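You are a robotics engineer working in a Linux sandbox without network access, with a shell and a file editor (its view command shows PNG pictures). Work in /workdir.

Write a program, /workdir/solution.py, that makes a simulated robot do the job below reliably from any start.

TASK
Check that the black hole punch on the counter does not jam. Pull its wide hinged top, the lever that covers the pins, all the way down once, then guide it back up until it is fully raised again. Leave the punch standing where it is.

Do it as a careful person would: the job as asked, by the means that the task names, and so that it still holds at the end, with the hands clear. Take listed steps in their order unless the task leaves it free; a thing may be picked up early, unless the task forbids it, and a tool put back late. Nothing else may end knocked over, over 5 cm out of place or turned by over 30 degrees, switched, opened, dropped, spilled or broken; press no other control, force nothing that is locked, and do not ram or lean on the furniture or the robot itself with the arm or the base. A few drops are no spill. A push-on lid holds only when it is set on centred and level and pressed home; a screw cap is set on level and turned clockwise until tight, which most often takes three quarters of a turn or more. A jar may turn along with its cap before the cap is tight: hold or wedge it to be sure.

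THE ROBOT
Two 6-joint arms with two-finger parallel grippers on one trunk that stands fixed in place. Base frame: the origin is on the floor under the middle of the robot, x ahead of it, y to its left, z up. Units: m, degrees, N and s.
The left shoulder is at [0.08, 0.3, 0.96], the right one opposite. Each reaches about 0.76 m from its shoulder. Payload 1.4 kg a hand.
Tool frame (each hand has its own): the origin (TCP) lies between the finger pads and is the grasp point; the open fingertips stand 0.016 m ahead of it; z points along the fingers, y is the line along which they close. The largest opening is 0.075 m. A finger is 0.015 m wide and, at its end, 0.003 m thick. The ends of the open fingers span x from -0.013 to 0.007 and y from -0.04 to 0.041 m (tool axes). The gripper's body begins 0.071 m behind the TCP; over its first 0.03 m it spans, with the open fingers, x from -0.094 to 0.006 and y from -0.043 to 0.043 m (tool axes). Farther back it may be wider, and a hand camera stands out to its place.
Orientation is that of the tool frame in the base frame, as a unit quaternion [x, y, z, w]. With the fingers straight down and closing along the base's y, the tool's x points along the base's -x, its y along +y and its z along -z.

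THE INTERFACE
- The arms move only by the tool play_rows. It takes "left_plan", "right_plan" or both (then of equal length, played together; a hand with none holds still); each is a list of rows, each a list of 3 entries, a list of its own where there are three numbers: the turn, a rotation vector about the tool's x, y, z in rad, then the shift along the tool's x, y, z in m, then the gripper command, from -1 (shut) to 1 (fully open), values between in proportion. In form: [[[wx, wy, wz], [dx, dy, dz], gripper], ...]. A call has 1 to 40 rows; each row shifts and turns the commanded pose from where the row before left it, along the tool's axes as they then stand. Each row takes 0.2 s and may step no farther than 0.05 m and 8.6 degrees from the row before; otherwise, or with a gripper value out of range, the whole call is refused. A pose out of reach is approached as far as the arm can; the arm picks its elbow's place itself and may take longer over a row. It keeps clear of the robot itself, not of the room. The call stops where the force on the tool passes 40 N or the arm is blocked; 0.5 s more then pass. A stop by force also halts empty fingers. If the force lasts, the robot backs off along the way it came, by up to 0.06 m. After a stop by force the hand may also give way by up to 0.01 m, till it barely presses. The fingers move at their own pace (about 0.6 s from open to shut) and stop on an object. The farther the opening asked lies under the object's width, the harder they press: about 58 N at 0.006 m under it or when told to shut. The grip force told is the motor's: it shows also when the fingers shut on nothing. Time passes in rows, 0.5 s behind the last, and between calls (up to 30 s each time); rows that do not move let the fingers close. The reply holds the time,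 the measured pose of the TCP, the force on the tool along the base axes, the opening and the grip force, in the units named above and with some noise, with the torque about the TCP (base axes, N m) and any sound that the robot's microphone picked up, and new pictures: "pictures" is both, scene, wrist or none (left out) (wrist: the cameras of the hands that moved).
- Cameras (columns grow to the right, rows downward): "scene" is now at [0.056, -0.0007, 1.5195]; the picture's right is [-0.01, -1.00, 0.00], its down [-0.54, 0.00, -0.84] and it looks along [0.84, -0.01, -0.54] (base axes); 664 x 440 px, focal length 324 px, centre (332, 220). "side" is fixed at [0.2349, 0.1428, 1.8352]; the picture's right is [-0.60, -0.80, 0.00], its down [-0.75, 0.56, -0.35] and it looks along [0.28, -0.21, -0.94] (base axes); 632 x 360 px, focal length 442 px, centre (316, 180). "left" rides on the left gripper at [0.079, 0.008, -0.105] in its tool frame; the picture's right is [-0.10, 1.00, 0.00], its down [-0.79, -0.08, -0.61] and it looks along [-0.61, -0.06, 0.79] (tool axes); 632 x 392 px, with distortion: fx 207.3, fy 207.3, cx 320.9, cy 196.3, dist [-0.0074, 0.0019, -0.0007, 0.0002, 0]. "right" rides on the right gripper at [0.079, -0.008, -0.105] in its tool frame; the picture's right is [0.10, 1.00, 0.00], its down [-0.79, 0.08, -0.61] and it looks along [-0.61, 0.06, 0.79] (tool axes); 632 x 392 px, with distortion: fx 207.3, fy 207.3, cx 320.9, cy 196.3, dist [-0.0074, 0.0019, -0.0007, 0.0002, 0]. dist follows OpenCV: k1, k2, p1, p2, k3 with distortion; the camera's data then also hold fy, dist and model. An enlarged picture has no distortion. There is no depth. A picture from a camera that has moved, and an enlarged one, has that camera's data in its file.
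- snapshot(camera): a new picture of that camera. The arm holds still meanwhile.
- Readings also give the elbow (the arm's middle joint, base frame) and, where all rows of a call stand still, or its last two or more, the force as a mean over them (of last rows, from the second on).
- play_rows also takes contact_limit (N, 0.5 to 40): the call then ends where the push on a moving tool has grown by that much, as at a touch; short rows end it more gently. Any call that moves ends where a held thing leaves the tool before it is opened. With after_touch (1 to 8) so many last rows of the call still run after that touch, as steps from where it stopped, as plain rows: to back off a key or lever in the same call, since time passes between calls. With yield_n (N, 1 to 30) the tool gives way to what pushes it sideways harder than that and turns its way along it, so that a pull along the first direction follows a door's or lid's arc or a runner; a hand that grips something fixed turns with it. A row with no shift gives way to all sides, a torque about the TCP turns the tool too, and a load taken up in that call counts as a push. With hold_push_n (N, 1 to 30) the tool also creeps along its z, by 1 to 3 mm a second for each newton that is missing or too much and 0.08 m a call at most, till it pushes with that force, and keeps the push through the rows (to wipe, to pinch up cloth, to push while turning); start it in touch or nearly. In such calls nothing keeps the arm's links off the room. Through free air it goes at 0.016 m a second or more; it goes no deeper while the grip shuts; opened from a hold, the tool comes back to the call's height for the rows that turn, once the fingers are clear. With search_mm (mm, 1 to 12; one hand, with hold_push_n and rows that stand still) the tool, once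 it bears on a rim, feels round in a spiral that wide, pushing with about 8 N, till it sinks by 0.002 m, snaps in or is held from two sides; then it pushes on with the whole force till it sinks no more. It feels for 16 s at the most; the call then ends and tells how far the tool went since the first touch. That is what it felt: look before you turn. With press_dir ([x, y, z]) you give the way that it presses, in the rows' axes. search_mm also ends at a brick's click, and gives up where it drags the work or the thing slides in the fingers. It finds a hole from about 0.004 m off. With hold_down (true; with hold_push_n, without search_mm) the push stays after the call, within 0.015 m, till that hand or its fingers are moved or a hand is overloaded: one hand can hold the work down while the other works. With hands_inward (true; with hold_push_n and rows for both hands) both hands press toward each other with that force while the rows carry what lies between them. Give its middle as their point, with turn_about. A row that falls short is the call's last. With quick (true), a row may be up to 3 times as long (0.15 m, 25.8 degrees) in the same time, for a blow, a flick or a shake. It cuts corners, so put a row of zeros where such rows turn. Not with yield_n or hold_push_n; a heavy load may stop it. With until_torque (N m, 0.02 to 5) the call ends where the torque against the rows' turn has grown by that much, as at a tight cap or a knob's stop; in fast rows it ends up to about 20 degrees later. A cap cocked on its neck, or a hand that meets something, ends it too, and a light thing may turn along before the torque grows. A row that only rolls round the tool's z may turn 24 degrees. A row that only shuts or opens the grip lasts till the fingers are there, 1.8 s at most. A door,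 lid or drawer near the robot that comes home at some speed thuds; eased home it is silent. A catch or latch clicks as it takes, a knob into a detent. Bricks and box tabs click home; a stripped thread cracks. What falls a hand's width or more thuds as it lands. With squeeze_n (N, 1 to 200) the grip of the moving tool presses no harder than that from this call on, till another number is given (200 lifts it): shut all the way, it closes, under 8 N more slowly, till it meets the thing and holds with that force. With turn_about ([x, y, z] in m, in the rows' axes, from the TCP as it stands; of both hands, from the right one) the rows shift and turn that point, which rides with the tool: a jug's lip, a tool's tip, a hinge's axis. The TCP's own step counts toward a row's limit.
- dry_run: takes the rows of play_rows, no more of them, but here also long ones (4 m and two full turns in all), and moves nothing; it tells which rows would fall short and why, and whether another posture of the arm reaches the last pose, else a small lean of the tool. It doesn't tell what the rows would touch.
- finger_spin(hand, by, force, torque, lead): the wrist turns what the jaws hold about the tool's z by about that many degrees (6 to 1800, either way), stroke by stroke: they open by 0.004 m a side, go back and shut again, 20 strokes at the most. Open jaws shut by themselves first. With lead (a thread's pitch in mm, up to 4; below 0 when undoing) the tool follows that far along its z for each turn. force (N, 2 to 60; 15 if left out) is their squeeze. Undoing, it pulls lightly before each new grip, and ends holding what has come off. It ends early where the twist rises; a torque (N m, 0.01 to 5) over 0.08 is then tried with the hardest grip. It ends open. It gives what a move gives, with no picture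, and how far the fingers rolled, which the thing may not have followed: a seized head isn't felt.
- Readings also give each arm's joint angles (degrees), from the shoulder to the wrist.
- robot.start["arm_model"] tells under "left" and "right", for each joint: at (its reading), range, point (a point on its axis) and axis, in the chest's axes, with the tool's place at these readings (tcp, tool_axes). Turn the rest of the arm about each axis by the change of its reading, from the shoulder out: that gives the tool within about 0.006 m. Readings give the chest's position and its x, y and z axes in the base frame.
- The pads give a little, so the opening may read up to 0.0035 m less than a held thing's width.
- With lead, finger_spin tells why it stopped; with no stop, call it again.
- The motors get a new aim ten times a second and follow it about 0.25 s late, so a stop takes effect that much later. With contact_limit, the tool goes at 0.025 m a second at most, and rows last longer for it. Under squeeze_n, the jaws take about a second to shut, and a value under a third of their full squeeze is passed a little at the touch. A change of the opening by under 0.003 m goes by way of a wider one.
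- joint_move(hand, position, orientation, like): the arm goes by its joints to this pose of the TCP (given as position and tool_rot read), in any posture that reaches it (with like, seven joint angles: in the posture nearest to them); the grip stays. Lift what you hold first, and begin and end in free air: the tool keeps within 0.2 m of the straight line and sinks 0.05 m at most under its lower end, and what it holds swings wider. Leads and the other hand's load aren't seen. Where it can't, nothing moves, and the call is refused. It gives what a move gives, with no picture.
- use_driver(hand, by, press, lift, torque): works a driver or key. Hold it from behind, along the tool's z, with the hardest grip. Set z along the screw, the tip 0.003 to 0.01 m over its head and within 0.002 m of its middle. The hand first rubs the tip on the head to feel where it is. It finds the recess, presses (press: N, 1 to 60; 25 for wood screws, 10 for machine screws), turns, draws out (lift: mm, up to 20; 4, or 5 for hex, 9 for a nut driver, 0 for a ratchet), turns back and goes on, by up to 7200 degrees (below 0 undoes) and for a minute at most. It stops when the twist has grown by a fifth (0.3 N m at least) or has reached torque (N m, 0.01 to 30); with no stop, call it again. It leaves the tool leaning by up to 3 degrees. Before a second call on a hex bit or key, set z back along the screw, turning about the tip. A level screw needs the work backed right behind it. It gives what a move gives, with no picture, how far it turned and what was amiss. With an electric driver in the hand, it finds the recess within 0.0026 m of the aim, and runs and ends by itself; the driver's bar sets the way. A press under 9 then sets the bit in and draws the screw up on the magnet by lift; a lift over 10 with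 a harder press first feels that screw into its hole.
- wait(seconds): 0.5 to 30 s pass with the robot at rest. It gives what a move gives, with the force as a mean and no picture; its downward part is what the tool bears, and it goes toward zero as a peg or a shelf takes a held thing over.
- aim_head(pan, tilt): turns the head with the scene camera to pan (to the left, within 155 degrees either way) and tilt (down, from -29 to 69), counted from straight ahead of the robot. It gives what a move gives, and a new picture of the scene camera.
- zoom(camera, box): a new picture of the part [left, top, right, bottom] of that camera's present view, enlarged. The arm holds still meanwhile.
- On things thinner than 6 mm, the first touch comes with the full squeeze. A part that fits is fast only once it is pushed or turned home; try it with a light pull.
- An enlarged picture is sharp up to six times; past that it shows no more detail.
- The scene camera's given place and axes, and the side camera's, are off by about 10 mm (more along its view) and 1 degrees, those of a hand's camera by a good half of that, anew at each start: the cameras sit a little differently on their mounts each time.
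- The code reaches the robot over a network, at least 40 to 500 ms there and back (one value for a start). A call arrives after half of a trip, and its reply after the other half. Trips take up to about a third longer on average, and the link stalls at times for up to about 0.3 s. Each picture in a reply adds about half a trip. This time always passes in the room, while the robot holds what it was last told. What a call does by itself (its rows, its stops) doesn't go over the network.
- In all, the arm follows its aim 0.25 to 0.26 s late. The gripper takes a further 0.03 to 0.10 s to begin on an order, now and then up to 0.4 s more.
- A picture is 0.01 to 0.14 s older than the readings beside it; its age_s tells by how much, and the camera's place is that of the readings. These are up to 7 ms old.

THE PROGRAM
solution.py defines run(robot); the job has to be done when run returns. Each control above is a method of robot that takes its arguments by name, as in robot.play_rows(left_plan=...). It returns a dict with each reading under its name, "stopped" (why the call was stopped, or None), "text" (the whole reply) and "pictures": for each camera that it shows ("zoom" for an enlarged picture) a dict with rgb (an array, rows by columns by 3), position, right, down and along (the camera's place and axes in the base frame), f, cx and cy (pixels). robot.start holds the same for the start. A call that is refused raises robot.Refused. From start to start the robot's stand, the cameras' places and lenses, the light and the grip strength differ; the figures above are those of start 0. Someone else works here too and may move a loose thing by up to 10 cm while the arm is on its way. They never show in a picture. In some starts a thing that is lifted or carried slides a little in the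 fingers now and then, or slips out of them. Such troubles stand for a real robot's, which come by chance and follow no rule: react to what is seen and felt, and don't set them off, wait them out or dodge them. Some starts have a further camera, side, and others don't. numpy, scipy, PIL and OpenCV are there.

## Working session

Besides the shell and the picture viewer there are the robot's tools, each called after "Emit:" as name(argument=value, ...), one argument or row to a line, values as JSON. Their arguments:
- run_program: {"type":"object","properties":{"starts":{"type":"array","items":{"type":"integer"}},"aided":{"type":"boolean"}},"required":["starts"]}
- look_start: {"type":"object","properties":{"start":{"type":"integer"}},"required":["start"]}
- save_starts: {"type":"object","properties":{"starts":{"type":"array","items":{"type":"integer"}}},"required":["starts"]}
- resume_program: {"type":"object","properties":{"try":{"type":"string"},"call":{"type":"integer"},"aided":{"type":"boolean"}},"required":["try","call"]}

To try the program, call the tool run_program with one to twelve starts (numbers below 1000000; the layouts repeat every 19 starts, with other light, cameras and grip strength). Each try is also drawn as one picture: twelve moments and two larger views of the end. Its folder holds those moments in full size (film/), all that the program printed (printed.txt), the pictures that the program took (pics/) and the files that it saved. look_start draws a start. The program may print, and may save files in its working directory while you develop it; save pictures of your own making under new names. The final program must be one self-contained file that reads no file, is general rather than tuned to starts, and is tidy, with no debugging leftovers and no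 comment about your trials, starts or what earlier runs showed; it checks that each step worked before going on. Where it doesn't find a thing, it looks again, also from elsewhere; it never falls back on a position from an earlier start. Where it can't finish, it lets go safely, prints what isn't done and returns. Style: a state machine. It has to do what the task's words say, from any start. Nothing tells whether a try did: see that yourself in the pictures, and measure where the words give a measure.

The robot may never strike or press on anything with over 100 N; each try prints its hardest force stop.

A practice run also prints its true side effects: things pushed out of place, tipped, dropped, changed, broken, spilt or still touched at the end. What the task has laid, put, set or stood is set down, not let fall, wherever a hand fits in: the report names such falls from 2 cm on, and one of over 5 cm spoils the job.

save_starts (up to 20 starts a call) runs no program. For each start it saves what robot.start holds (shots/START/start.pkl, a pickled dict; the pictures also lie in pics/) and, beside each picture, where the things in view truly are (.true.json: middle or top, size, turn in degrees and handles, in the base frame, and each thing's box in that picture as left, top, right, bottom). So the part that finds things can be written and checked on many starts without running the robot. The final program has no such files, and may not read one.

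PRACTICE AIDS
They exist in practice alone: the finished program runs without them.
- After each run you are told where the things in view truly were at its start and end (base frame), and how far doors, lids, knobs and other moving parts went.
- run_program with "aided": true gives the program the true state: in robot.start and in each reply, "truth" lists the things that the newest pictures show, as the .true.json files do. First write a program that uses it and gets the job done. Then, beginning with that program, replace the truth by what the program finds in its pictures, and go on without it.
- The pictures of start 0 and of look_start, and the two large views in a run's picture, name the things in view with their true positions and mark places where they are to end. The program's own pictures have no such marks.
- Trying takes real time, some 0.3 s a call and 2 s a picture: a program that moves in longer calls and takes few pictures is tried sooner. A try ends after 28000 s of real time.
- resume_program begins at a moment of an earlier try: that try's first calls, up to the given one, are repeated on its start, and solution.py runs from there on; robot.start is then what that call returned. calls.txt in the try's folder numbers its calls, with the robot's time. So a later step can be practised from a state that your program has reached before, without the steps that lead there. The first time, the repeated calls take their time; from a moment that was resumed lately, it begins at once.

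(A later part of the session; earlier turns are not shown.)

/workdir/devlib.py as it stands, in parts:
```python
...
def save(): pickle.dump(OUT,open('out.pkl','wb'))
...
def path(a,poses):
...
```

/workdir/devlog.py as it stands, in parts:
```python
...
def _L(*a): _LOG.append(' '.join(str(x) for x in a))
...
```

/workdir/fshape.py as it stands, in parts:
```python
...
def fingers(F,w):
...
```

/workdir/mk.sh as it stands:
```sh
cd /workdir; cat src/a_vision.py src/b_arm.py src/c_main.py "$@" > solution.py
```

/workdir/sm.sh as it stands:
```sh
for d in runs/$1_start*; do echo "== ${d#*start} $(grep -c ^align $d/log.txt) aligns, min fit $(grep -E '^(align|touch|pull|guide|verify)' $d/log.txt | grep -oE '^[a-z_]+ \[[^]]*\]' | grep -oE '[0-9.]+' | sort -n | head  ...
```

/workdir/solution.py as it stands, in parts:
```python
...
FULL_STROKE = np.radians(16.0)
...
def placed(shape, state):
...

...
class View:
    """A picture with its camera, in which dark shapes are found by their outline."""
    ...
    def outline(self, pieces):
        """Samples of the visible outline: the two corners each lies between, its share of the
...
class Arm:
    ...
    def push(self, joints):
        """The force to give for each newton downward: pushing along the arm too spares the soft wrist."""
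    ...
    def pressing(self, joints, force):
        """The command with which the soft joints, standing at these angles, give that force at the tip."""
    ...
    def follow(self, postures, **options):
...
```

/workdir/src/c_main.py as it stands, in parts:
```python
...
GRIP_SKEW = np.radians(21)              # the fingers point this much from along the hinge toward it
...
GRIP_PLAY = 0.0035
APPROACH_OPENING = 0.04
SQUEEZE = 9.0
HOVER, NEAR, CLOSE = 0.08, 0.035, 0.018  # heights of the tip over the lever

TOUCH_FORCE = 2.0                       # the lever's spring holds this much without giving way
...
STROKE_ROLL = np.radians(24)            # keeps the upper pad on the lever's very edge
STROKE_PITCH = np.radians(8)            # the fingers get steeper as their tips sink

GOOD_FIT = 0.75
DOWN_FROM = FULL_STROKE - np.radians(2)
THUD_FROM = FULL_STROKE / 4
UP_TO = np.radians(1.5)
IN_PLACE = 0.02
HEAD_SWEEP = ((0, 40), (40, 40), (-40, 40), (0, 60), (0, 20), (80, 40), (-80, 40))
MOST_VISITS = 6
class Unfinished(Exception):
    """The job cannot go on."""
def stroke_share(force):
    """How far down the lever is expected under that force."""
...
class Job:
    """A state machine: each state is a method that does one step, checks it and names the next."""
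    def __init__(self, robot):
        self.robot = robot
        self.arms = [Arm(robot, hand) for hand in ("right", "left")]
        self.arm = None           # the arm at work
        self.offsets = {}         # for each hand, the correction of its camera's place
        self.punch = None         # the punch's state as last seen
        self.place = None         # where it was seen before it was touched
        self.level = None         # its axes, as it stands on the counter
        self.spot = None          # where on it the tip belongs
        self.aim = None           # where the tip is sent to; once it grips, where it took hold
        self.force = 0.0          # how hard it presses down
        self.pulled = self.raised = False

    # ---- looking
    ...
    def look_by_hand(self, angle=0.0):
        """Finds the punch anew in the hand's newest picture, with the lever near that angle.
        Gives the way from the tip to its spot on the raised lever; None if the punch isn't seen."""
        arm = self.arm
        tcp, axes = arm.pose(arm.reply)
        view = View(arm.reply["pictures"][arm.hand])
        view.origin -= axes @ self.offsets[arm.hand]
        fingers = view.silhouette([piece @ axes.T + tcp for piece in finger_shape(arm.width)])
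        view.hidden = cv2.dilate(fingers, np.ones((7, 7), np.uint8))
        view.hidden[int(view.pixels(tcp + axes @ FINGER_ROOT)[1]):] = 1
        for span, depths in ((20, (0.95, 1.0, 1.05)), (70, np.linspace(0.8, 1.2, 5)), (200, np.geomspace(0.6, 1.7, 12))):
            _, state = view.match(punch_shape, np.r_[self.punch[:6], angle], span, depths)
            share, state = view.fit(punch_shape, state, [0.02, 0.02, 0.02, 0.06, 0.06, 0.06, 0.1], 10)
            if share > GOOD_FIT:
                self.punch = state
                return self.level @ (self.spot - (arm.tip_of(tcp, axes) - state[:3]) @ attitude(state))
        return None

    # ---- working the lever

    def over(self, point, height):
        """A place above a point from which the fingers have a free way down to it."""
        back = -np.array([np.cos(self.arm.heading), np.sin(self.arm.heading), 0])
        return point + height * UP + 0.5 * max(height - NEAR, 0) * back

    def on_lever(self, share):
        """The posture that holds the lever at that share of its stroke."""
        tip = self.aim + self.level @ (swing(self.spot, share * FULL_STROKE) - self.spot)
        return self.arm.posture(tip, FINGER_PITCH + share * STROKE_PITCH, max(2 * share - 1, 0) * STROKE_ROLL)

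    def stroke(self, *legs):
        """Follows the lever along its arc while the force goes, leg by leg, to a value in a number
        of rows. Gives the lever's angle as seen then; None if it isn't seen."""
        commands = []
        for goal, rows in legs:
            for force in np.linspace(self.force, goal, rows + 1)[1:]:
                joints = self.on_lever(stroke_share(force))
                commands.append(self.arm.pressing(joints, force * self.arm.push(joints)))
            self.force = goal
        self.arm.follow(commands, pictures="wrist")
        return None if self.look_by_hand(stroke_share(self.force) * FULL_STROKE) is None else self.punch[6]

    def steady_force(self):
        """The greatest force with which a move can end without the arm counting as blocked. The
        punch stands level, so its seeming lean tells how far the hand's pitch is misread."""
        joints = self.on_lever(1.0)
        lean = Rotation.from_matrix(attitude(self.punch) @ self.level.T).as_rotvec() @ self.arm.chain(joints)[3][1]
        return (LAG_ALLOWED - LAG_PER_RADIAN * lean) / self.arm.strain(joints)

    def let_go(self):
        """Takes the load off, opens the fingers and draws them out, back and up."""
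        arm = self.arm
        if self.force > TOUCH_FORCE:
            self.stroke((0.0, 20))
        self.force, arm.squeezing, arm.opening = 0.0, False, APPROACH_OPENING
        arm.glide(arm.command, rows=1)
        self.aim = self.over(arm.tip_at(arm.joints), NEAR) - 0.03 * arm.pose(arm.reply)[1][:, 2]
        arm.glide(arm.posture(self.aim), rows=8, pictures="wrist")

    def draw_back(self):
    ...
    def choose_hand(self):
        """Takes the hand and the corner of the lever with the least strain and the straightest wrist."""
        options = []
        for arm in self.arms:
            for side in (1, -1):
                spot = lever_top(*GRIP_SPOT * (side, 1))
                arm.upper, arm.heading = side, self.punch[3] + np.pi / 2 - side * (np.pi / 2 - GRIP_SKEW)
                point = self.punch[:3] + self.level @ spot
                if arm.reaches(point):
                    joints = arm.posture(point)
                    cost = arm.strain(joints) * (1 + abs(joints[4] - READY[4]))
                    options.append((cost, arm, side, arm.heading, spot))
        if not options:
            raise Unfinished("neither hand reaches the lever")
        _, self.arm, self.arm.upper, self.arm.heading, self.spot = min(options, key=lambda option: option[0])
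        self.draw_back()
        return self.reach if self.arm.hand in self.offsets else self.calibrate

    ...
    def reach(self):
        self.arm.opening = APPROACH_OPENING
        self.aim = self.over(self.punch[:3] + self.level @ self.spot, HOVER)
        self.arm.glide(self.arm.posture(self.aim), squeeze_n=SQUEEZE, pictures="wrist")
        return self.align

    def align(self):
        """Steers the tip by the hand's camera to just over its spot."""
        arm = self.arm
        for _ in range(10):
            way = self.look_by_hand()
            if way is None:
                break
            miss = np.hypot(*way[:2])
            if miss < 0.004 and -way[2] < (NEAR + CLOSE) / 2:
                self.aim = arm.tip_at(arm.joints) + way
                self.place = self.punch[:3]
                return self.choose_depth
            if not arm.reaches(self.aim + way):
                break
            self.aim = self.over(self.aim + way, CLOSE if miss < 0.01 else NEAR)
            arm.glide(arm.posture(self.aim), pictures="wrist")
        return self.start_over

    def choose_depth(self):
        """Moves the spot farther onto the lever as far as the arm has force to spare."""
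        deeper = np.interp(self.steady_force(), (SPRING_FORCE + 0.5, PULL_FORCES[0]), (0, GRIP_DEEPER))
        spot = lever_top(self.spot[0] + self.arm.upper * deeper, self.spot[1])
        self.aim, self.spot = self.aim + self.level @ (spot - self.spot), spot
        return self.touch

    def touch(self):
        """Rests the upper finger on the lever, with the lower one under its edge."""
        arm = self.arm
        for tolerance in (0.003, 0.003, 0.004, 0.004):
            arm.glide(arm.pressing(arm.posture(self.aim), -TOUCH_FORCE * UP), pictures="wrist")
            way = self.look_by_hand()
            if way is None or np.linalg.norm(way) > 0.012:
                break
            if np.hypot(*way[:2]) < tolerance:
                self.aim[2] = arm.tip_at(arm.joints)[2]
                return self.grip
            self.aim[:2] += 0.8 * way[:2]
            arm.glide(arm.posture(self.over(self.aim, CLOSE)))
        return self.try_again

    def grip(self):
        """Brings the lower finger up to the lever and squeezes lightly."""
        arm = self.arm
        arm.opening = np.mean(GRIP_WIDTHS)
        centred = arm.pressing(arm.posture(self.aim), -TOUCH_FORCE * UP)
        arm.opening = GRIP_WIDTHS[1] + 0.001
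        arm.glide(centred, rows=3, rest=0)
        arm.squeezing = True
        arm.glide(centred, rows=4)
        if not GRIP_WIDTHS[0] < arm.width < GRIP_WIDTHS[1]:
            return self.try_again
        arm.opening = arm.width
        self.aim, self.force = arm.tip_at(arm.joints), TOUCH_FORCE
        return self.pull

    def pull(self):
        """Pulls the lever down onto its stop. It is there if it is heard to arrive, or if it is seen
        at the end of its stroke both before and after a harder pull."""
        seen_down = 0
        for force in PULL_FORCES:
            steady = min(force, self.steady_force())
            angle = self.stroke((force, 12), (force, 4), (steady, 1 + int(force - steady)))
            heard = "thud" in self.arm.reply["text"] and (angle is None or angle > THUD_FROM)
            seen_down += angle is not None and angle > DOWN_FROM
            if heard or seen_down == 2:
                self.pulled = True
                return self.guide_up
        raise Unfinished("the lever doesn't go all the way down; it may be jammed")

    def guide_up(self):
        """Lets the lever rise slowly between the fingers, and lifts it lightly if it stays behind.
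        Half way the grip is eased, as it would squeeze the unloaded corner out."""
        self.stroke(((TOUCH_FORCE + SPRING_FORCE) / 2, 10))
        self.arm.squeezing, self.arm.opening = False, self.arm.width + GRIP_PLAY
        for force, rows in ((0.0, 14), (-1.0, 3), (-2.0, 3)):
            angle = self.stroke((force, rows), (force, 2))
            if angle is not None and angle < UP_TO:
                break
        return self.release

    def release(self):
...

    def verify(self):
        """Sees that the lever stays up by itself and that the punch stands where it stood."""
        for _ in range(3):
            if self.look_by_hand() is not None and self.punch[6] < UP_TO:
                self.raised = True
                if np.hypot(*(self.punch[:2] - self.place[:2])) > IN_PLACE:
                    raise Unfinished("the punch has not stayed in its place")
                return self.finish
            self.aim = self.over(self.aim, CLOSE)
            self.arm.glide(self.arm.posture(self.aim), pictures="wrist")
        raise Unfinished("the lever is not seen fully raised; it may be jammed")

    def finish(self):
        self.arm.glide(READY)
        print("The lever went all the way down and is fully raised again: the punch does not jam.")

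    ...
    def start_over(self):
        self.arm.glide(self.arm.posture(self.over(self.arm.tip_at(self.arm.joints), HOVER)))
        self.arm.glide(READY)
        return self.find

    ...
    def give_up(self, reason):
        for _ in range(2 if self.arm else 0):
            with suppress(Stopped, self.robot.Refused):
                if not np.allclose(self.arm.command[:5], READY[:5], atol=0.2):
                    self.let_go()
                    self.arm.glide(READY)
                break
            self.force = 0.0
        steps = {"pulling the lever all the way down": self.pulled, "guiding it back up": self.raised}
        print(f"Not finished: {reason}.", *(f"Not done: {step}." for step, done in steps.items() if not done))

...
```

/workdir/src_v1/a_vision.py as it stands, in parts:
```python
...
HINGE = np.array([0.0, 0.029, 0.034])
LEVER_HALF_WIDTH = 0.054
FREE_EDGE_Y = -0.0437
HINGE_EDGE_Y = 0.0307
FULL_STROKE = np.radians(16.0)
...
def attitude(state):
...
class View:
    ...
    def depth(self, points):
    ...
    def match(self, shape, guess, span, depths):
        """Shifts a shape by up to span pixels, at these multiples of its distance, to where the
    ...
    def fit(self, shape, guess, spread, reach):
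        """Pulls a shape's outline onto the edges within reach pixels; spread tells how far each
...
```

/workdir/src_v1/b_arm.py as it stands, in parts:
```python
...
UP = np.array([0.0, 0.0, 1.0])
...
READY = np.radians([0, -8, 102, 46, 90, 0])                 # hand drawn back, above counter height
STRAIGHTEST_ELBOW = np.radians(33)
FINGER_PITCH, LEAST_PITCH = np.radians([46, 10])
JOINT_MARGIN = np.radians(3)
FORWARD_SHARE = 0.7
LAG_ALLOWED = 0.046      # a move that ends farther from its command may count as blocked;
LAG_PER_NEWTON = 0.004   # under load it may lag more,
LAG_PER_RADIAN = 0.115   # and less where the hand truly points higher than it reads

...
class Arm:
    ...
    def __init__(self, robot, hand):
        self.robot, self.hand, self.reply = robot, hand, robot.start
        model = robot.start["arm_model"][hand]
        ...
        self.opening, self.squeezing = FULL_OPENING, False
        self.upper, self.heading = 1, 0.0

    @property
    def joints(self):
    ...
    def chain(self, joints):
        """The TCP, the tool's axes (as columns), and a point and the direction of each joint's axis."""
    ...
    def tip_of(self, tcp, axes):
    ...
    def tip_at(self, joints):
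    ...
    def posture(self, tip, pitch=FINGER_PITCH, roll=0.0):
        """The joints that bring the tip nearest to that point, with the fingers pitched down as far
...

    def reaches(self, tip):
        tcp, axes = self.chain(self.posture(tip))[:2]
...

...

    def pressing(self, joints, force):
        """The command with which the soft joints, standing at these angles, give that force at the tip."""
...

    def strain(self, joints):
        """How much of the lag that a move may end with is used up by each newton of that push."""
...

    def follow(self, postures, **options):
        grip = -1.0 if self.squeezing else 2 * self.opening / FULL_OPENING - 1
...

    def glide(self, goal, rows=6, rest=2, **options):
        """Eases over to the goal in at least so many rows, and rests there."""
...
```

```bash
cd /workdir && bash sm.sh 031
```

```text
== 10 3 aligns, min fit 0.94, zoom 1.0
x -39.0 touch [-1.1 3.9 4.1] seen -0.4 -0.0  tilt [-0.5 3.5 -0.8] dz -17  touch [-0.2 -0.2 5.5] seen -0.3 -0.0  tilt [-0.6 3.5 -1. ] dz -17  grip w 0.0176 pull seen 15.3 15.9 F10.4 Fm 11.2 ex 46 pos 91 w 0.0198 THUD slip [-0.5 1.7]  guide_up seen 4.6 4.6  w 0.0166 slip [-3.6 4. ]  guide_up seen -0.3 -0.0  w 0.0198 slip [-4.4 -4.6] 
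== 1017 3 aligns, min fit 0.95, zoom 1.0
x -39.0 touch [-0.3 2. 5.1] seen -0.3 -0.0  tilt [-0.3 3.4 -0.4] dz -16  grip w 0.0169 pull seen 15.8 16.0 F10.6 Fm 14.3 ex 33 pos 91 w 0.0196 slip [-0.7 3.3]  pull seen 15.7 15.9 F10.4 Fm 14.6 ex 31 pos 89 w 0.0197 slip [-0.7 3. ]  guide_up seen 4.4 4.2  w 0.0173 slip [-2.9 6.4]  guide_up seen 0.1 -0.0  w 0.0202 slip [-4. 1.2] 
== 1023 3 aligns, min fit 0.93, zoom 1.0
x -38.5 touch [2.2 0. 3.8] seen 0.1 0.4  tilt [-1.8 3.7 1.7] dz -13  grip w 0.0185 pull seen 15.3 15.3 F10.6 Fm 15.0 ex 33 pos 92 w 0.0211 THUD slip [1.6 2.9]  guide_up seen 5.0 4.9  w 0.018 slip [-1. 6.2]  guide_up seen -0.2 -0.0  w 0.0219 slip [-2.5 -2.6] 
== 13 3 aligns, min fit 0.96, zoom 1.0
x -39.0 touch [0.5 0.2 4.6] seen -0.0 -0.0  tilt [0.1 2.3 -3.1] dz -17  grip w 0.0173 pull seen 15.6 16.0 F10.6 Fm 15.6 ex 30 pos 92 w 0.0192 THUD slip [-2.5 4.5]  guide_up seen 5.4 5.6  w 0.0166 slip [-5.2 8.3]  guide_up seen -0.2 -0.0  w 0.0205 slip [-5.8 2.4] 
== 16 3 aligns, min fit 0.91, zoom 1.0
x -39.0 touch [0.9 -0. 4.3] seen -0.3 -0.0  tilt [-1.4 4. 2.4] dz -13  grip w 0.017 pull seen 16.2 16.0 F10.6 Fm 15.8 ex 25 pos 89 w 0.0195 THUD slip [-0.4 0.2]  guide_up seen 5.0 4.9  w 0.0165 slip [-2.9 2.6]  guide_up seen 0.1 -0.0  w 0.0192 slip [-0.9 0.7] 
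```

```bash
cd /workdir && python - <<'E'
p='src/c_main.py';s=open(p).read()
old=s[s.index("    def stroke(self, *legs):"):s.index("    def steady_force(self):")]
new='''    def leg(self, goal, rows, brace=0.0):
        """The commands that follow the lever along its arc while the force goes over to the goal."""
        start, self.force = self.force, goal
        commands = []
        for share in np.arange(1, rows + 1) / rows:
            force = start + share * (goal - start)
            joints = self.on_lever(stroke_share(force))
            commands.append(self.arm.pressing(joints, force * self.arm.push(joints)) + share * brace * BRACE)
        return commands

    def stroke(self, *legs):
        """Plays the legs in one move. Gives the lever's angle as seen then; None if it isn't seen."""
        self.arm.follow([command for leg in legs for command in self.leg(*leg)], pictures="wrist")
        return None if self.look_by_hand(stroke_share(self.force) * FULL_STROKE) is None else self.punch[6]

'''
s=s.replace(old,new)
s=s.replace('''            steady = min(force, self.steady_force())
            angle = self.stroke((force, 12), (force, 4), (steady, 1 + int(force - steady)))
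''','''            excess = max(force - self.steady_force(), 0)
            angle = self.stroke((force, 12), (force, 4), (force - excess, 1 + int(excess), min(excess / 2.5, 1)))
''')
s=s.replace('''STROKE_PITCH = np.radians(8)            # the fingers get steeper as their tips sink
''','''STROKE_PITCH = np.radians(8)            # the fingers get steeper as their tips sink
BRACE = np.radians([0, 1.2, -1.6, 0, 0, 0])  # at the stop the elbow eases off, while the shoulder bears on
''')
open(p,'w').write(s)
E
bash mk.sh devlog.py; grep ^align runs/030_start1020/log.txt | sed -E 's/ +/ /g'; python - <<'E'
import sys;sys.path.insert(0,'/workdir')
from solution import *
from PIL import Image
o=pickle.load(open('/workdir/runs/030_start1020/out.pkl','rb'))
ims=[]
for t,r in o:
    if t in('align','verify'):
        p=r['pictures']['right'];v=View(p);ax=Rotation.from_quat(r['right_tool_rot']).as_matrix();v.origin-=ax@r['fit'][0]
        im=p['rgb'].copy()
        for x in v.outline(placed(punch_shape,r['fit'][1]))[2]: im[int(x[1]),int(x[0])]=(0,255,0)
        ims.append(cv2.resize(im[:280,150:500],None,fx=1.3,fy=1.3))
Image.fromarray(np.hstack(ims[:3])).save('/workdir/my/z.png')
E
grep ^verify runs/030_start1020/log.txt | sed -E 's/ +/ /g'
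```

```text
align [0.74, 0.99] [ -7. -4.9 106.2] seen -0.1 -0.0 
align [0.99] [ 3.7 -1.1 22.9] seen 0.0 -0.0 
verify [0.98] [-18.6 -6.1 50.4] seen 0.3 -0.0 moved [ 1.5 -0.8 0. ] 
```

View /workdir/my/z.png

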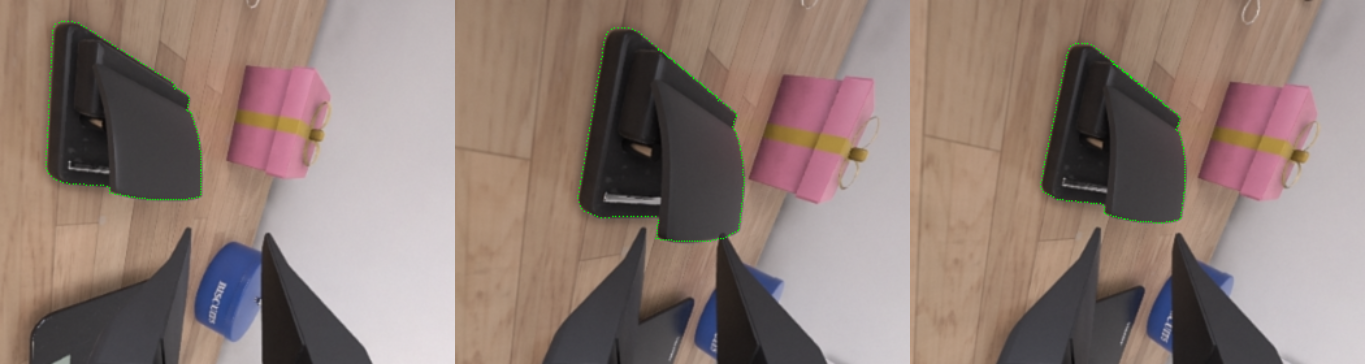

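```bash
cd /workdir && python - <<'E'
p='src/c_main.py';s=open(p).read()
old=s[s.index("        for span, depths in ((20,"):s.index("    # ---- working the lever")]
new='''        fits = []
        for span, depths in ((20, (0.95, 1.0, 1.05)), (70, np.linspace(0.8, 1.2, 5)), (200, np.geomspace(0.6, 1.7, 12))):
            _, guess = view.match(punch_shape, np.r_[self.punch[:6], angle], span, depths)
            fits.append(view.fit(punch_shape, guess, [0.02, 0.02, 0.02, 0.06, 0.06, 0.06, 0.1], 10))
            if fits[-1][0] > SURE_FIT:
                break
        share, state = max(fits, key=lambda fit: fit[0])
        if share < GOOD_FIT:
            return None
        self.punch = state
        return self.level @ (self.spot - (arm.tip_of(tcp, axes) - state[:3]) @ attitude(state))

    def seeming_turn(self):
        """The rotation vector from the punch as it was found to the punch as the hand sees it."""
        return Rotation.from_matrix(attitude(self.punch) @ self.level.T).as_rotvec()

'''
s=s.replace(old,new)
s=s.replace("GOOD_FIT = 0.75\n","GOOD_FIT, SURE_FIT = 0.75, 0.88\n")
s=s.replace("lean = Rotation.from_matrix(attitude(self.punch) @ self.level.T).as_rotvec() @ self.arm.chain(joints)[3][1]","lean = self.seeming_turn() @ self.arm.chain(joints)[3][1]")
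s=s.replace('''        """Steers the tip by the hand's camera to just over its spot."""''','''        """Steers the tip by the hand's camera to just over its spot, unless the punch has been moved far."""''')
s=s.replace('''            miss = np.hypot(*way[:2])
            if miss < 0.004 and''','''            miss = np.hypot(*way[:2])
            if miss > MOVED or np.linalg.norm(self.seeming_turn()) > TURNED or not arm.reaches(self.aim + way):
                break
            if miss < 0.004 and''')
s=s.replace('''            if not arm.reaches(self.aim + way):
                break
            self.aim = self.over''','''            self.aim = self.over''')
s=s.replace("IN_PLACE = 0.02\n","IN_PLACE = 0.025\nMOVED, TURNED = 0.06, np.radians(14)    # more than the arm's readings can be off\n")
s=s.replace("        self.pulled = self.raised = False\n","        self.pulled = self.guided = False\n")
s=s.replace('''            if angle is not None and angle < UP_TO:
                break
''','''            if angle is not None and angle < UP_TO:
                self.guided = True
                break
''')
old=s[s.index("    def verify(self):"):s.index("    def finish(self):")]
new='''    def verify(self):
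        """Sees that the lever stays up by itself and that the punch stands where it stood."""
        for _ in range(3):
            if self.look_by_hand() is not None and self.punch[6] < UP_TO:
                if np.hypot(*(self.punch[:2] - self.place[:2])) > IN_PLACE:
                    raise Unfinished("the punch has not stayed in its place")
                if not self.guided:
                    raise Unfinished("the lever is up again, but its spring raised it the last of the way")
                return self.finish
            self.aim = self.over(self.aim, CLOSE)
            self.arm.glide(self.arm.posture(self.aim), pictures="wrist")
        self.guided = False
        raise Unfinished("the lever is not seen fully raised; it may be jammed")

'''
s=s.replace(old,new)
s=s.replace('"guiding it back up": self.raised}','"guiding it all the way back up": self.guided}')
open(p,'w').write(s)
E
cat > hook2.py <<'E'

_find=Job.find;_ch=Job.choose_hand
def _mode(self):
    return MODES.get(round(self.robot.start['right_position'][0]*1e4)*100000+round(self.robot.start['left_position'][0]*1e4)) or MODE
MODES={}
def _find2(self):
    first=self.punch is None
    r=_find(self)
    if first:
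        x,y=self.punch[:2]
        if x>0.695: self.punch[:2]+=(-0.05,-0.085);_L('FAULT shift')
        elif y<0.005: self.punch[:2]+=(0.03,0.03);self.punch[3]+=0.4;self.level=Rotation.from_rotvec(self.punch[3]*UP).as_matrix();_L('FAULT turn')
        else: self.arms=self.arms[1:];_L('FAULT left')
    return r
_find2.__name__='find';Job.find=_find2
E
bash mk.sh devlog.py hook2.py; python -c "import solution"
```

```text
(no output)
```

Emit:
run_program(
  starts=[0,3,4,2],
  aided=true,
)

```text
start 0: the program ran to its end; ended at 196 s after 57 calls; force stops 0; side effects: none; picture: runs/032_start0/film.png
truly, at the start (base frame, m): hole punch lever middle [0.67, 0.02, 0.968], turned to -0.0 degrees (shut 0.0, open 16.0); kitchen scale tare button middle [0.622, -0.275, 0.929], slid to -0.0 (shut 0.0, open 0.002); marker pen middle [0.648, 0.38, 0.919], turned -20.0 degrees; button middle [0.648, -0.5, 0.912], turned 0.0 degrees; kitchen scale middle [0.708, -0.22, 0.919], turned -90.0 degrees; hole punch middle [0.67, 0.03, 0.929], turned 0.0 degrees; wire handle middle [0.77, 0.228, 0.935], turned to 0.0 degrees (shut 0.0, open 155.0); clip jaw middle [0.784, 0.246, 0.935], turned to -0.0 degrees (shut 0.0, open 38.0); binder clip middle [0.791, 0.244, 0.935], turned 80.0 degrees; top right counter drawer middle [0.774, -0.443, 0.778], slid to 0.0 (shut 0.0, open 0.475); wire handle middle [0.805, 0.222, 0.935], turned to 0.0 degrees (shut 0.0, open 155.0); backing card middle [0.678, 0.63, 0.91], turned -85.0 degrees; thread spool middle [0.668, -0.65, 0.931], turned 0.0 degrees; small bowl middle [0.818, -0.44, 0.945], turned 0.0 degrees; right counter cupboard door middle [0.577, 0.148, 0.51], turned to 0.0 degrees (shut 0.0, open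 94.0)
truly, at the end (base frame, m): hole punch lever middle [0.672, 0.023, 0.968], turned to -0.0 degrees (shut 0.0, open 16.0); kitchen scale tare button middle [0.622, -0.275, 0.929], slid to -0.0 (shut 0.0, open 0.002); marker pen middle [0.648, 0.38, 0.919], turned -20.0 degrees; button middle [0.648, -0.5, 0.912], turned 0.0 degrees; kitchen scale middle [0.708, -0.22, 0.919], turned -90.0 degrees; wire handle middle [0.77, 0.228, 0.935], turned to 0.0 degrees (shut 0.0, open 155.0); hole punch middle [0.672, 0.034, 0.929], turned 1.0 degrees; clip jaw middle [0.784, 0.246, 0.935], turned to -0.0 degrees (shut 0.0, open 38.0); binder clip middle [0.791, 0.244, 0.935], turned 80.0 degrees; top right counter drawer middle [0.774, -0.443, 0.778], slid to 0.0 (shut 0.0, open 0.475); wire handle middle [0.805, 0.222, 0.935], turned to 0.0 degrees (shut 0.0, open 155.0); thread spool middle [0.668, -0.65, 0.931], turned 0.0 degrees; small bowl middle [0.818, -0.44, 0.945], turned 0.0 degrees; backing card middle [0.678, 0.63, 0.91], turned -85.0 degrees
truly, parts that move: hole punch lever turns from 0 (shut) to 16 (open) degrees: -0 at the start, -0 to 14.5 on the way, -0 at the end; kitchen scale tare button slides from 0 (shut) to 2 (open) mm: -0 at the start, -0 to -0 on the way, -0 at the end; wire handle turns from 0 (shut) to 155 (open) degrees: 0 at the start, 0 to 0 on the way, 0 at the end; clip jaw turns from 0 (shut) to 38 (open) degrees: -0 at the start, -0 to -0 on the way, -0 at the end; top right counter drawer slides from 0 (shut) to 475 (open) mm: 0 at the start, 0 to 0 on the way, 0 at the end; wire handle turns from 0 (shut) to 155 (open) degrees: 0 at the start, 0 to 0 on the way, 0 at the end; right counter cupboard door turns from 0 (shut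) to 94 (open) degrees: 0 at the start, 0 to 0 on the way, 0 at the end
Not finished: the hand gets no good hold of the lever. Not done: pulling the lever all the way down. Not done: guiding it all the way back up.

start 3: the program ran to its end; ended at 114 s after 35 calls; force stops 0; side effects: none; picture: runs/032_start3/film.png
truly, at the start (base frame, m): hole punch lever middle [0.67, 0.02, 0.968], turned to -0.0 degrees (shut 0.0, open 16.0); kitchen scale tare button middle [0.622, -0.275, 0.929], slid to -0.0 (shut 0.0, open 0.002); marker pen middle [0.648, 0.38, 0.919], turned -20.0 degrees; button middle [0.648, -0.5, 0.912], turned 0.0 degrees; kitchen scale middle [0.708, -0.22, 0.919], turned -90.0 degrees; hole punch middle [0.67, 0.03, 0.929], turned 0.0 degrees; wire handle middle [0.77, 0.228, 0.935], turned to 0.0 degrees (shut 0.0, open 155.0); clip jaw middle [0.784, 0.246, 0.935], turned to -0.0 degrees (shut 0.0, open 38.0); binder clip middle [0.791, 0.244, 0.935], turned 80.0 degrees; top right counter drawer middle [0.774, -0.443, 0.778], slid to 0.0 (shut 0.0, open 0.475); wire handle middle [0.805, 0.222, 0.935], turned to 0.0 degrees (shut 0.0, open 155.0); backing card middle [0.678, 0.63, 0.91], turned -85.0 degrees; right counter cupboard door middle [0.577, 0.148, 0.51], turned to 0.0 degrees (shut 0.0, open 94.0); thread spool middle [0.668, -0.65, 0.931], turned 0.0 degrees; small bowl middle [0.818, -0.44, 0.945], turned 0.0 degrees
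truly, at the end (base frame, m): hole punch lever middle [0.679, 0.03, 0.968], turned to -0.0 degrees (shut 0.0, open 16.0); kitchen scale tare button middle [0.622, -0.275, 0.929], slid to -0.0 (shut 0.0, open 0.002); marker pen middle [0.648, 0.38, 0.919], turned -20.0 degrees; button middle [0.648, -0.5, 0.912], turned 0.0 degrees; kitchen scale middle [0.708, -0.22, 0.919], turned -90.0 degrees; wire handle middle [0.77, 0.228, 0.935], turned to 0.0 degrees (shut 0.0, open 155.0); hole punch middle [0.678, 0.041, 0.929], turned 2.0 degrees; clip jaw middle [0.784, 0.246, 0.935], turned to -0.0 degrees (shut 0.0, open 38.0); binder clip middle [0.791, 0.244, 0.935], turned 80.0 degrees; wire handle middle [0.805, 0.222, 0.935], turned to 0.0 degrees (shut 0.0, open 155.0); top right counter drawer middle [0.774, -0.443, 0.778], slid to 0.0 (shut 0.0, open 0.475); backing card middle [0.678, 0.63, 0.91], turned -85.0 degrees; thread spool middle [0.668, -0.65, 0.931], turned 0.0 degrees; small bowl middle [0.818, -0.44, 0.945], turned 0.0 degrees
truly, parts that move: hole punch lever turns from 0 (shut) to 16 (open) degrees: -0 at the start, -0 to 16 on the way, -0 at the end; kitchen scale tare button slides from 0 (shut) to 2 (open) mm: -0 at the start, -0 to -0 on the way, -0 at the end; wire handle turns from 0 (shut) to 155 (open) degrees: 0 at the start, 0 to 0 on the way, 0 at the end; clip jaw turns from 0 (shut) to 38 (open) degrees: -0 at the start, -0 to -0 on the way, -0 at the end; top right counter drawer slides from 0 (shut) to 475 (open) mm: 0 at the start, 0 to 0 on the way, 0 at the end; wire handle turns from 0 (shut) to 155 (open) degrees: 0 at the start, 0 to 0 on the way, 0 at the end; right counter cupboard door turns from 0 (shut) to 94 (open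) degrees: 0 at the start, 0 to 0 on the way, 0 at the end
Not finished: neither hand reaches the lever. Not done: pulling the lever all the way down. Not done: guiding it all the way back up.

start 4: the program ran to its end; ended at 76 s after 26 calls; force stops 0; side effects: none; picture: runs/032_start4/film.png
truly, at the start (base frame, m): hole punch lever middle [0.72, 0.02, 0.968], turned to -0.0 degrees (shut 0.0, open 16.0); kitchen scale tare button middle [0.672, -0.275, 0.929], slid to -0.0 (shut 0.0, open 0.002); marker pen middle [0.698, 0.38, 0.919], turned -20.0 degrees; button middle [0.698, -0.5, 0.912], turned 0.0 degrees; kitchen scale middle [0.758, -0.22, 0.919], turned -90.0 degrees; hole punch middle [0.72, 0.03, 0.929], turned 0.0 degrees; wire handle middle [0.82, 0.228, 0.935], turned to 0.0 degrees (shut 0.0, open 155.0); clip jaw middle [0.834, 0.246, 0.935], turned to -0.0 degrees (shut 0.0, open 38.0)
truly, at the end (base frame, m): hole punch lever middle [0.726, 0.026, 0.968], turned to -0.0 degrees (shut 0.0, open 16.0); kitchen scale tare button middle [0.672, -0.275, 0.929], slid to -0.0 (shut 0.0, open 0.002); marker pen middle [0.698, 0.38, 0.919], turned -20.0 degrees; button middle [0.698, -0.5, 0.912], turned 0.0 degrees; kitchen scale middle [0.758, -0.22, 0.919], turned -90.0 degrees; hole punch middle [0.727, 0.037, 0.929], turned -6.0 degrees; wire handle middle [0.82, 0.228, 0.935], turned to 0.0 degrees (shut 0.0, open 155.0); clip jaw middle [0.834, 0.246, 0.935], turned to -0.0 degrees (shut 0.0, open 38.0)
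truly, parts that move: hole punch lever turns from 0 (shut) to 16 (open) degrees: -0 at the start, -0 to 15.7 on the way, -0 at the end; kitchen scale tare button slides from 0 (shut) to 2 (open) mm: -0 at the start, -0 to -0 on the way, -0 at the end; wire handle turns from 0 (shut) to 155 (open) degrees: 0 at the start, 0 to 0 on the way, 0 at the end; clip jaw turns from 0 (shut) to 38 (open) degrees: -0 at the start, -0 to -0 on the way, -0 at the end; wire handle turns from 0 (shut) to 155 (open) degrees: 0 at the start, 0 to 0 on the way, 0 at the end; wire handle turns from 0 (shut) to 155 (open) degrees: 0 at the start, 0 to 0 on the way, 0 at the end
The lever went all the way down and is fully raised again: the punch does not jam.

start 2: the program ran to its end; ended at 73 s after 25 calls; force stops 0; side effects: none; picture: runs/032_start2/film.png
truly, at the start (base frame, m): hole punch lever middle [0.67, -0.03, 0.968], turned to -0.0 degrees (shut 0.0, open 16.0); kitchen scale tare button middle [0.622, -0.325, 0.929], slid to -0.0 (shut 0.0, open 0.002); marker pen middle [0.648, 0.33, 0.919], turned -20.0 degrees; kitchen scale middle [0.708, -0.27, 0.919], turned -90.0 degrees; button middle [0.648, -0.55, 0.912], turned 0.0 degrees; wire handle middle [0.77, 0.178, 0.935], turned to 0.0 degrees (shut 0.0, open 155.0); backing card middle [0.678, 0.58, 0.91], turned -85.0 degrees; hole punch middle [0.67, -0.02, 0.929], turned 0.0 degrees; clip jaw middle [0.784, 0.196, 0.935], turned to -0.0 degrees (shut 0.0, open 38.0); binder clip middle [0.791, 0.194, 0.935], turned 80.0 degrees; wire handle middle [0.805, 0.172, 0.935], turned to 0.0 degrees (shut 0.0, open 155.0); top right counter drawer middle [0.774, -0.493, 0.778], slid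 to 0.0 (shut 0.0, open 0.475)
truly, at the end (base frame, m): hole punch lever middle [0.68, -0.024, 0.968], turned to -0.0 degrees (shut 0.0, open 16.0); kitchen scale tare button middle [0.622, -0.325, 0.929], slid to -0.0 (shut 0.0, open 0.002); marker pen middle [0.648, 0.33, 0.919], turned -20.0 degrees; kitchen scale middle [0.708, -0.27, 0.919], turned -90.0 degrees; button middle [0.648, -0.55, 0.912], turned 0.0 degrees; wire handle middle [0.77, 0.178, 0.935], turned to 0.0 degrees (shut 0.0, open 155.0); backing card middle [0.678, 0.58, 0.91], turned -85.0 degrees; clip jaw middle [0.784, 0.196, 0.935], turned to -0.0 degrees (shut 0.0, open 38.0); binder clip middle [0.791, 0.194, 0.935], turned 80.0 degrees; hole punch middle [0.681, -0.014, 0.929], turned -6.0 degrees; wire handle middle [0.805, 0.172, 0.935], turned to 0.0 degrees (shut 0.0, open 155.0)
truly, parts that move: hole punch lever turns from 0 (shut) to 16 (open) degrees: -0 at the start, -0 to 16 on the way, -0 at the end; kitchen scale tare button slides from 0 (shut) to 2 (open) mm: -0 at the start, -0 to -0 on the way, -0 at the end; wire handle turns from 0 (shut) to 155 (open) degrees: 0 at the start, 0 to 0 on the way, 0 at the end; clip jaw turns from 0 (shut) to 38 (open) degrees: -0 at the start, -0 to -0 on the way, -0 at the end; wire handle turns from 0 (shut) to 155 (open) degrees: 0 at the start, 0 to 0 on the way, 0 at the end; top right counter drawer slides from 0 (shut) to 475 (open) mm: 0 at the start, 0 to 0 on the way, 0 at the end
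The lever went all the way down and is fully raised again: the punch does not jam.
```

```bash
cd /workdir && bash sm.sh 032; grep -hE '^(align|cpu)' runs/032_start[24]/log.txt | sed -E 's/ +/ /g'
```

```text
== 0 13 aligns, min fit 0.83, zoom 1.0 zoom 1.0 zoom 1.0 zoom 1.0 zoom 0.99 zoom 1.0
FAULT left !! align Stopped stopped in row 8 (left hand): the arm was blocked (hand on something outside); t >> try_again >> start_over >> start_over >> start_over >> start_over >> start_over >> start_over
== 2 4 aligns, min fit 0.2, zoom 0.99 zoom 0.99
FAULT turn >> start_over x -35.0 touch [-2.6 -0.6 4. ] seen -0.2 -0.0  tilt [-1. 3.7 -0.2] dz -17  grip w 0.0211 pull seen 15.4 15.1 F13.0 Fm 12.7 ex 37 pos 88 w 0.0226 slip [-1.4 0.2]  pull seen 16.3 16.0 F16.0 Fm 15.6 ex 44 pos 106 w 0.0229 THUD slip [-1.5 0.2]  guide_up seen 4.5 4.4  w 0.0192 slip [-3.2 -0. ]  guide_up seen -0.1 -0.0  w 0.0223 slip [0.4 -9.2] 
== 3 16 aligns, min fit 0.49, zoom 0.99 zoom 1.0 zoom 0.99
FAULT left x -35.2 touch [-3.9 -3.7 36. ] seen 6.9 7.2 left q [45 71 30 6 155 -70] tilt [-0.1 -1.9 -3.6] dz 9  >> try_again >> start_over >> start_over !! choose_hand Unfinished neither hand reaches the lever
== 4 4 aligns, min fit 0.23, zoom 0.98 zoom 0.98
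FAULT shift >> start_over x -36.7 touch [-4.5 4.9 3.1] seen -0.0 -0.0  tilt [-1.8 -0.5 0.6] dz 3  touch [1.3 -1.1 5.2] seen -0.2 -0.0  tilt [-1.4 -0.3 1.2] dz 3  grip w 0.0224 pull seen 14.1 15.7 F11.0 Fm 11.8 ex 52 pos 99 w 0.0249 THUD slip [2. 0.1]  guide_up seen 4.7 4.7  w 0.0199 slip [-0.7 2.9]  guide_up seen 0.1 -0.0  w 0.0238 slip [1. -6.9] 
align [0.2, 0.77, 0.76] [-2.9 25.9 95.8] seen -2.1 -0.0 
align [1.0] [-36.1 5.3 96.4] seen -0.2 -0.0 
align [0.99] [ 0.1 5.9 41.2] seen -0.2 -0.0 
align [1.0] [ 1.9 -0.2 14.7] seen 0.1 -0.0 
cpu 5.2
align [0.23, 0.96] [-80.8 -98.2 84.3] seen -0.7 -0.0 
align [0.98] [-23.1 -17.6 72.9] seen 1.7 -0.0 
align [0.93] [-1.1 2.3 30.1] seen 1.0 -0.0 
align [0.98] [-0.9 2.9 21.1] seen 0.8 -0.0 
cpu 4.3
```

```bash
cd /workdir && rm -rf src_v2 && cp -r src src_v2 && python - <<'E'
p='src/b_arm.py';s=open(p).read()
s=s.replace("FORWARD_SHARE = 0.7\n","PUSH_SLANT = np.radians(32)                                 # any more, and the punch slides away\n")
s=s.replace("LAG_ALLOWED = 0.046 ","LAG_ALLOWED = 0.051 ")
s=s.replace("FINGER_PITCH, LEAST_PITCH = np.radians([46, 10])","FINGER_PITCH, LEAST_PITCH = np.radians([46, 15])")
s=s.replace("        self.upper, self.heading = 1, 0.0\n","        self.upper, self.heading = 1, 0.0\n        self.misread = 0.0  # how much higher the hand truly points than it reads\n")
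old=s[s.index("    def reaches(self, tip):"):s.index("    def pressing(self")]
new='''    def pitch_at(self, tip):
        return -np.arcsin(self.chain(self.posture(tip))[1][2, 2])

    def reaches(self, tip):
        return np.linalg.norm(self.tip_at(self.posture(tip)) - tip) < 0.005 and self.pitch_at(tip) > LEAST_PITCH

    def push(self, joints):
        """The force to give for each newton downward: pushing along the arm too spares the soft wrist."""
        return np.tan(PUSH_SLANT - self.misread) * np.cross(self.chain(joints)[3][1], UP) - UP

'''
s=s.replace(old,new)
old=s[s.index("    def strain(self, joints):"):s.index("    def follow(self")]
new='''    def steady_force(self, joints):
        """The greatest downward force with which a move can end without the arm counting as blocked."""
        push = self.push(joints)
        lag = self.chain(self.pressing(joints, push))[0] - self.chain(joints)[0]
        strain = max(np.linalg.norm(lag) - LAG_PER_NEWTON * np.linalg.norm(push), 0.002)
        return (LAG_ALLOWED - LAG_PER_RADIAN * self.misread) / strain

'''
s=s.replace(old,new)
s=s.replace("LAG_PER_RADIAN = 0.115 ","LAG_PER_RADIAN = 0.1   ")
open(p,'w').write(s)

p='src/c_main.py';s=open(p).read()
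old=s[s.index("    def steady_force(self):"):s.index("    def let_go(self):")]
s=s.replace(old,'''    def steady_force(self):
        return self.arm.steady_force(self.on_lever(1.0))

''')
s=s.replace("cost = arm.strain(joints) * (1 + abs(joints[4] - READY[4]))","cost = (1 + abs(joints[4] - READY[4])) / arm.steady_force(joints)")
s=s.replace("with the least strain and the straightest wrist","with the most force and the straightest wrist")
old=s[s.index("    def over(self, point, height):"):s.index("    def on_lever(self, share):")]
new='''    def depth(self):
        """How far the spot lies from the lever's side, along the fingers."""
        return (LEVER_HALF_WIDTH - abs(self.spot[0])) / np.cos(GRIP_SKEW)

    def standoff(self, height):
        """From the spot to a place that high, so far back that the lower finger sinks past the lever's side."""
        back = max(self.depth() + CLEARANCE - APPROACH_OPENING * np.sin(self.pitch), 0) + 0.5 * max(height - NEAR, 0)
        return height * UP - back * np.array([np.cos(self.arm.heading), np.sin(self.arm.heading), 0])

'''
s=s.replace(old,new)
s=s.replace("self.over(arm.tip_at(arm.joints), NEAR) -","arm.tip_at(arm.joints) + self.standoff(NEAR) -")
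s=s.replace("self.aim = self.over(self.punch[:3] + self.level @ self.spot, HOVER)","self.aim = self.punch[:3] + self.level @ self.spot + self.standoff(HOVER)")
s=s.replace("self.aim = self.over(self.aim + way, CLOSE if miss < 0.01 else NEAR)","self.aim += way + self.standoff(CLOSE if miss < 0.01 else NEAR)")
s=s.replace("            miss = np.hypot(*way[:2])\n","            miss = np.hypot(*(way + self.standoff(NEAR))[:2])\n")
s=s.replace("arm.glide(arm.posture(self.over(self.aim, CLOSE)))","arm.glide(arm.posture(self.aim + CLOSE * UP))")
s=s.replace("self.aim = self.over(self.aim, CLOSE)","self.aim += CLOSE * UP")
s=s.replace("self.over(self.arm.tip_at(self.arm.joints), HOVER)","self.arm.tip_at(self.arm.joints) + self.standoff(HOVER)")
s=s.replace("        self.draw_back()\n        return self.reach if","        self.pitch = self.arm.pitch_at(self.punch[:3] + self.level @ self.spot)\n        self.draw_back()\n        return self.reach if")
s=s.replace("        self.aim = None  ","        self.pitch = None         # how steeply the fingers can point down there\n        self.aim = None  ")
s=s.replace('''        """Moves the spot farther onto the lever as far as the arm has force to spare."""
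''','''        """The punch stands level, so its seeming lean tells how far the hand's pitch is misread.
        The spot moves farther onto the lever as far as the arm then has force to spare."""
        self.arm.misread = self.seeming_turn() @ self.arm.chain(self.arm.joints)[3][1]
''')
old=s[s.index("    def grip(self):"):s.index("    def pull(self):")]
new='''    def grip(self):
        """Brings the lower finger up to the lever and squeezes lightly. The opening tells whether
        the corner lies as deep between the slanted pads as it should."""
        arm = self.arm
        arm.opening = width = self.depth() * np.sin(self.pitch) + LEVER_THICKNESS * np.cos(self.pitch)
        centred = arm.pressing(arm.posture(self.aim), -TOUCH_FORCE * UP)
        arm.opening = width + 2 * GRIP_PLAY
        arm.glide(centred, rows=3, rest=0)
        arm.squeezing = True
        arm.glide(centred, rows=4)
        if abs(arm.width - width) > 0.005:
            return self.try_again
        arm.opening = arm.width
        self.aim, self.force = arm.tip_at(arm.joints), TOUCH_FORCE
        return self.pull

'''
s=s.replace(old,new)
import re
s=re.sub(r"GRIP_WIDTHS = .*\n","",s)
s=s.replace("APPROACH_OPENING = 0.04\n","APPROACH_OPENING = 0.04\nCLEARANCE = 0.011\n")
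open(p,'w').write(s)
p='src/a_vision.py';s=open(p).read()
s=s.replace("LEVER_HALF_WIDTH = 0.054\n","LEVER_HALF_WIDTH = 0.054\nLEVER_THICKNESS = 0.0085  # with its crown\n")
open(p,'w').write(s)
E
grep -n "over(\|GRIP_WIDTHS" src/*.py; bash mk.sh devlog.py; python -c "import solution"
```

```text
src/c_main.py:313:    def start_over(self):
```

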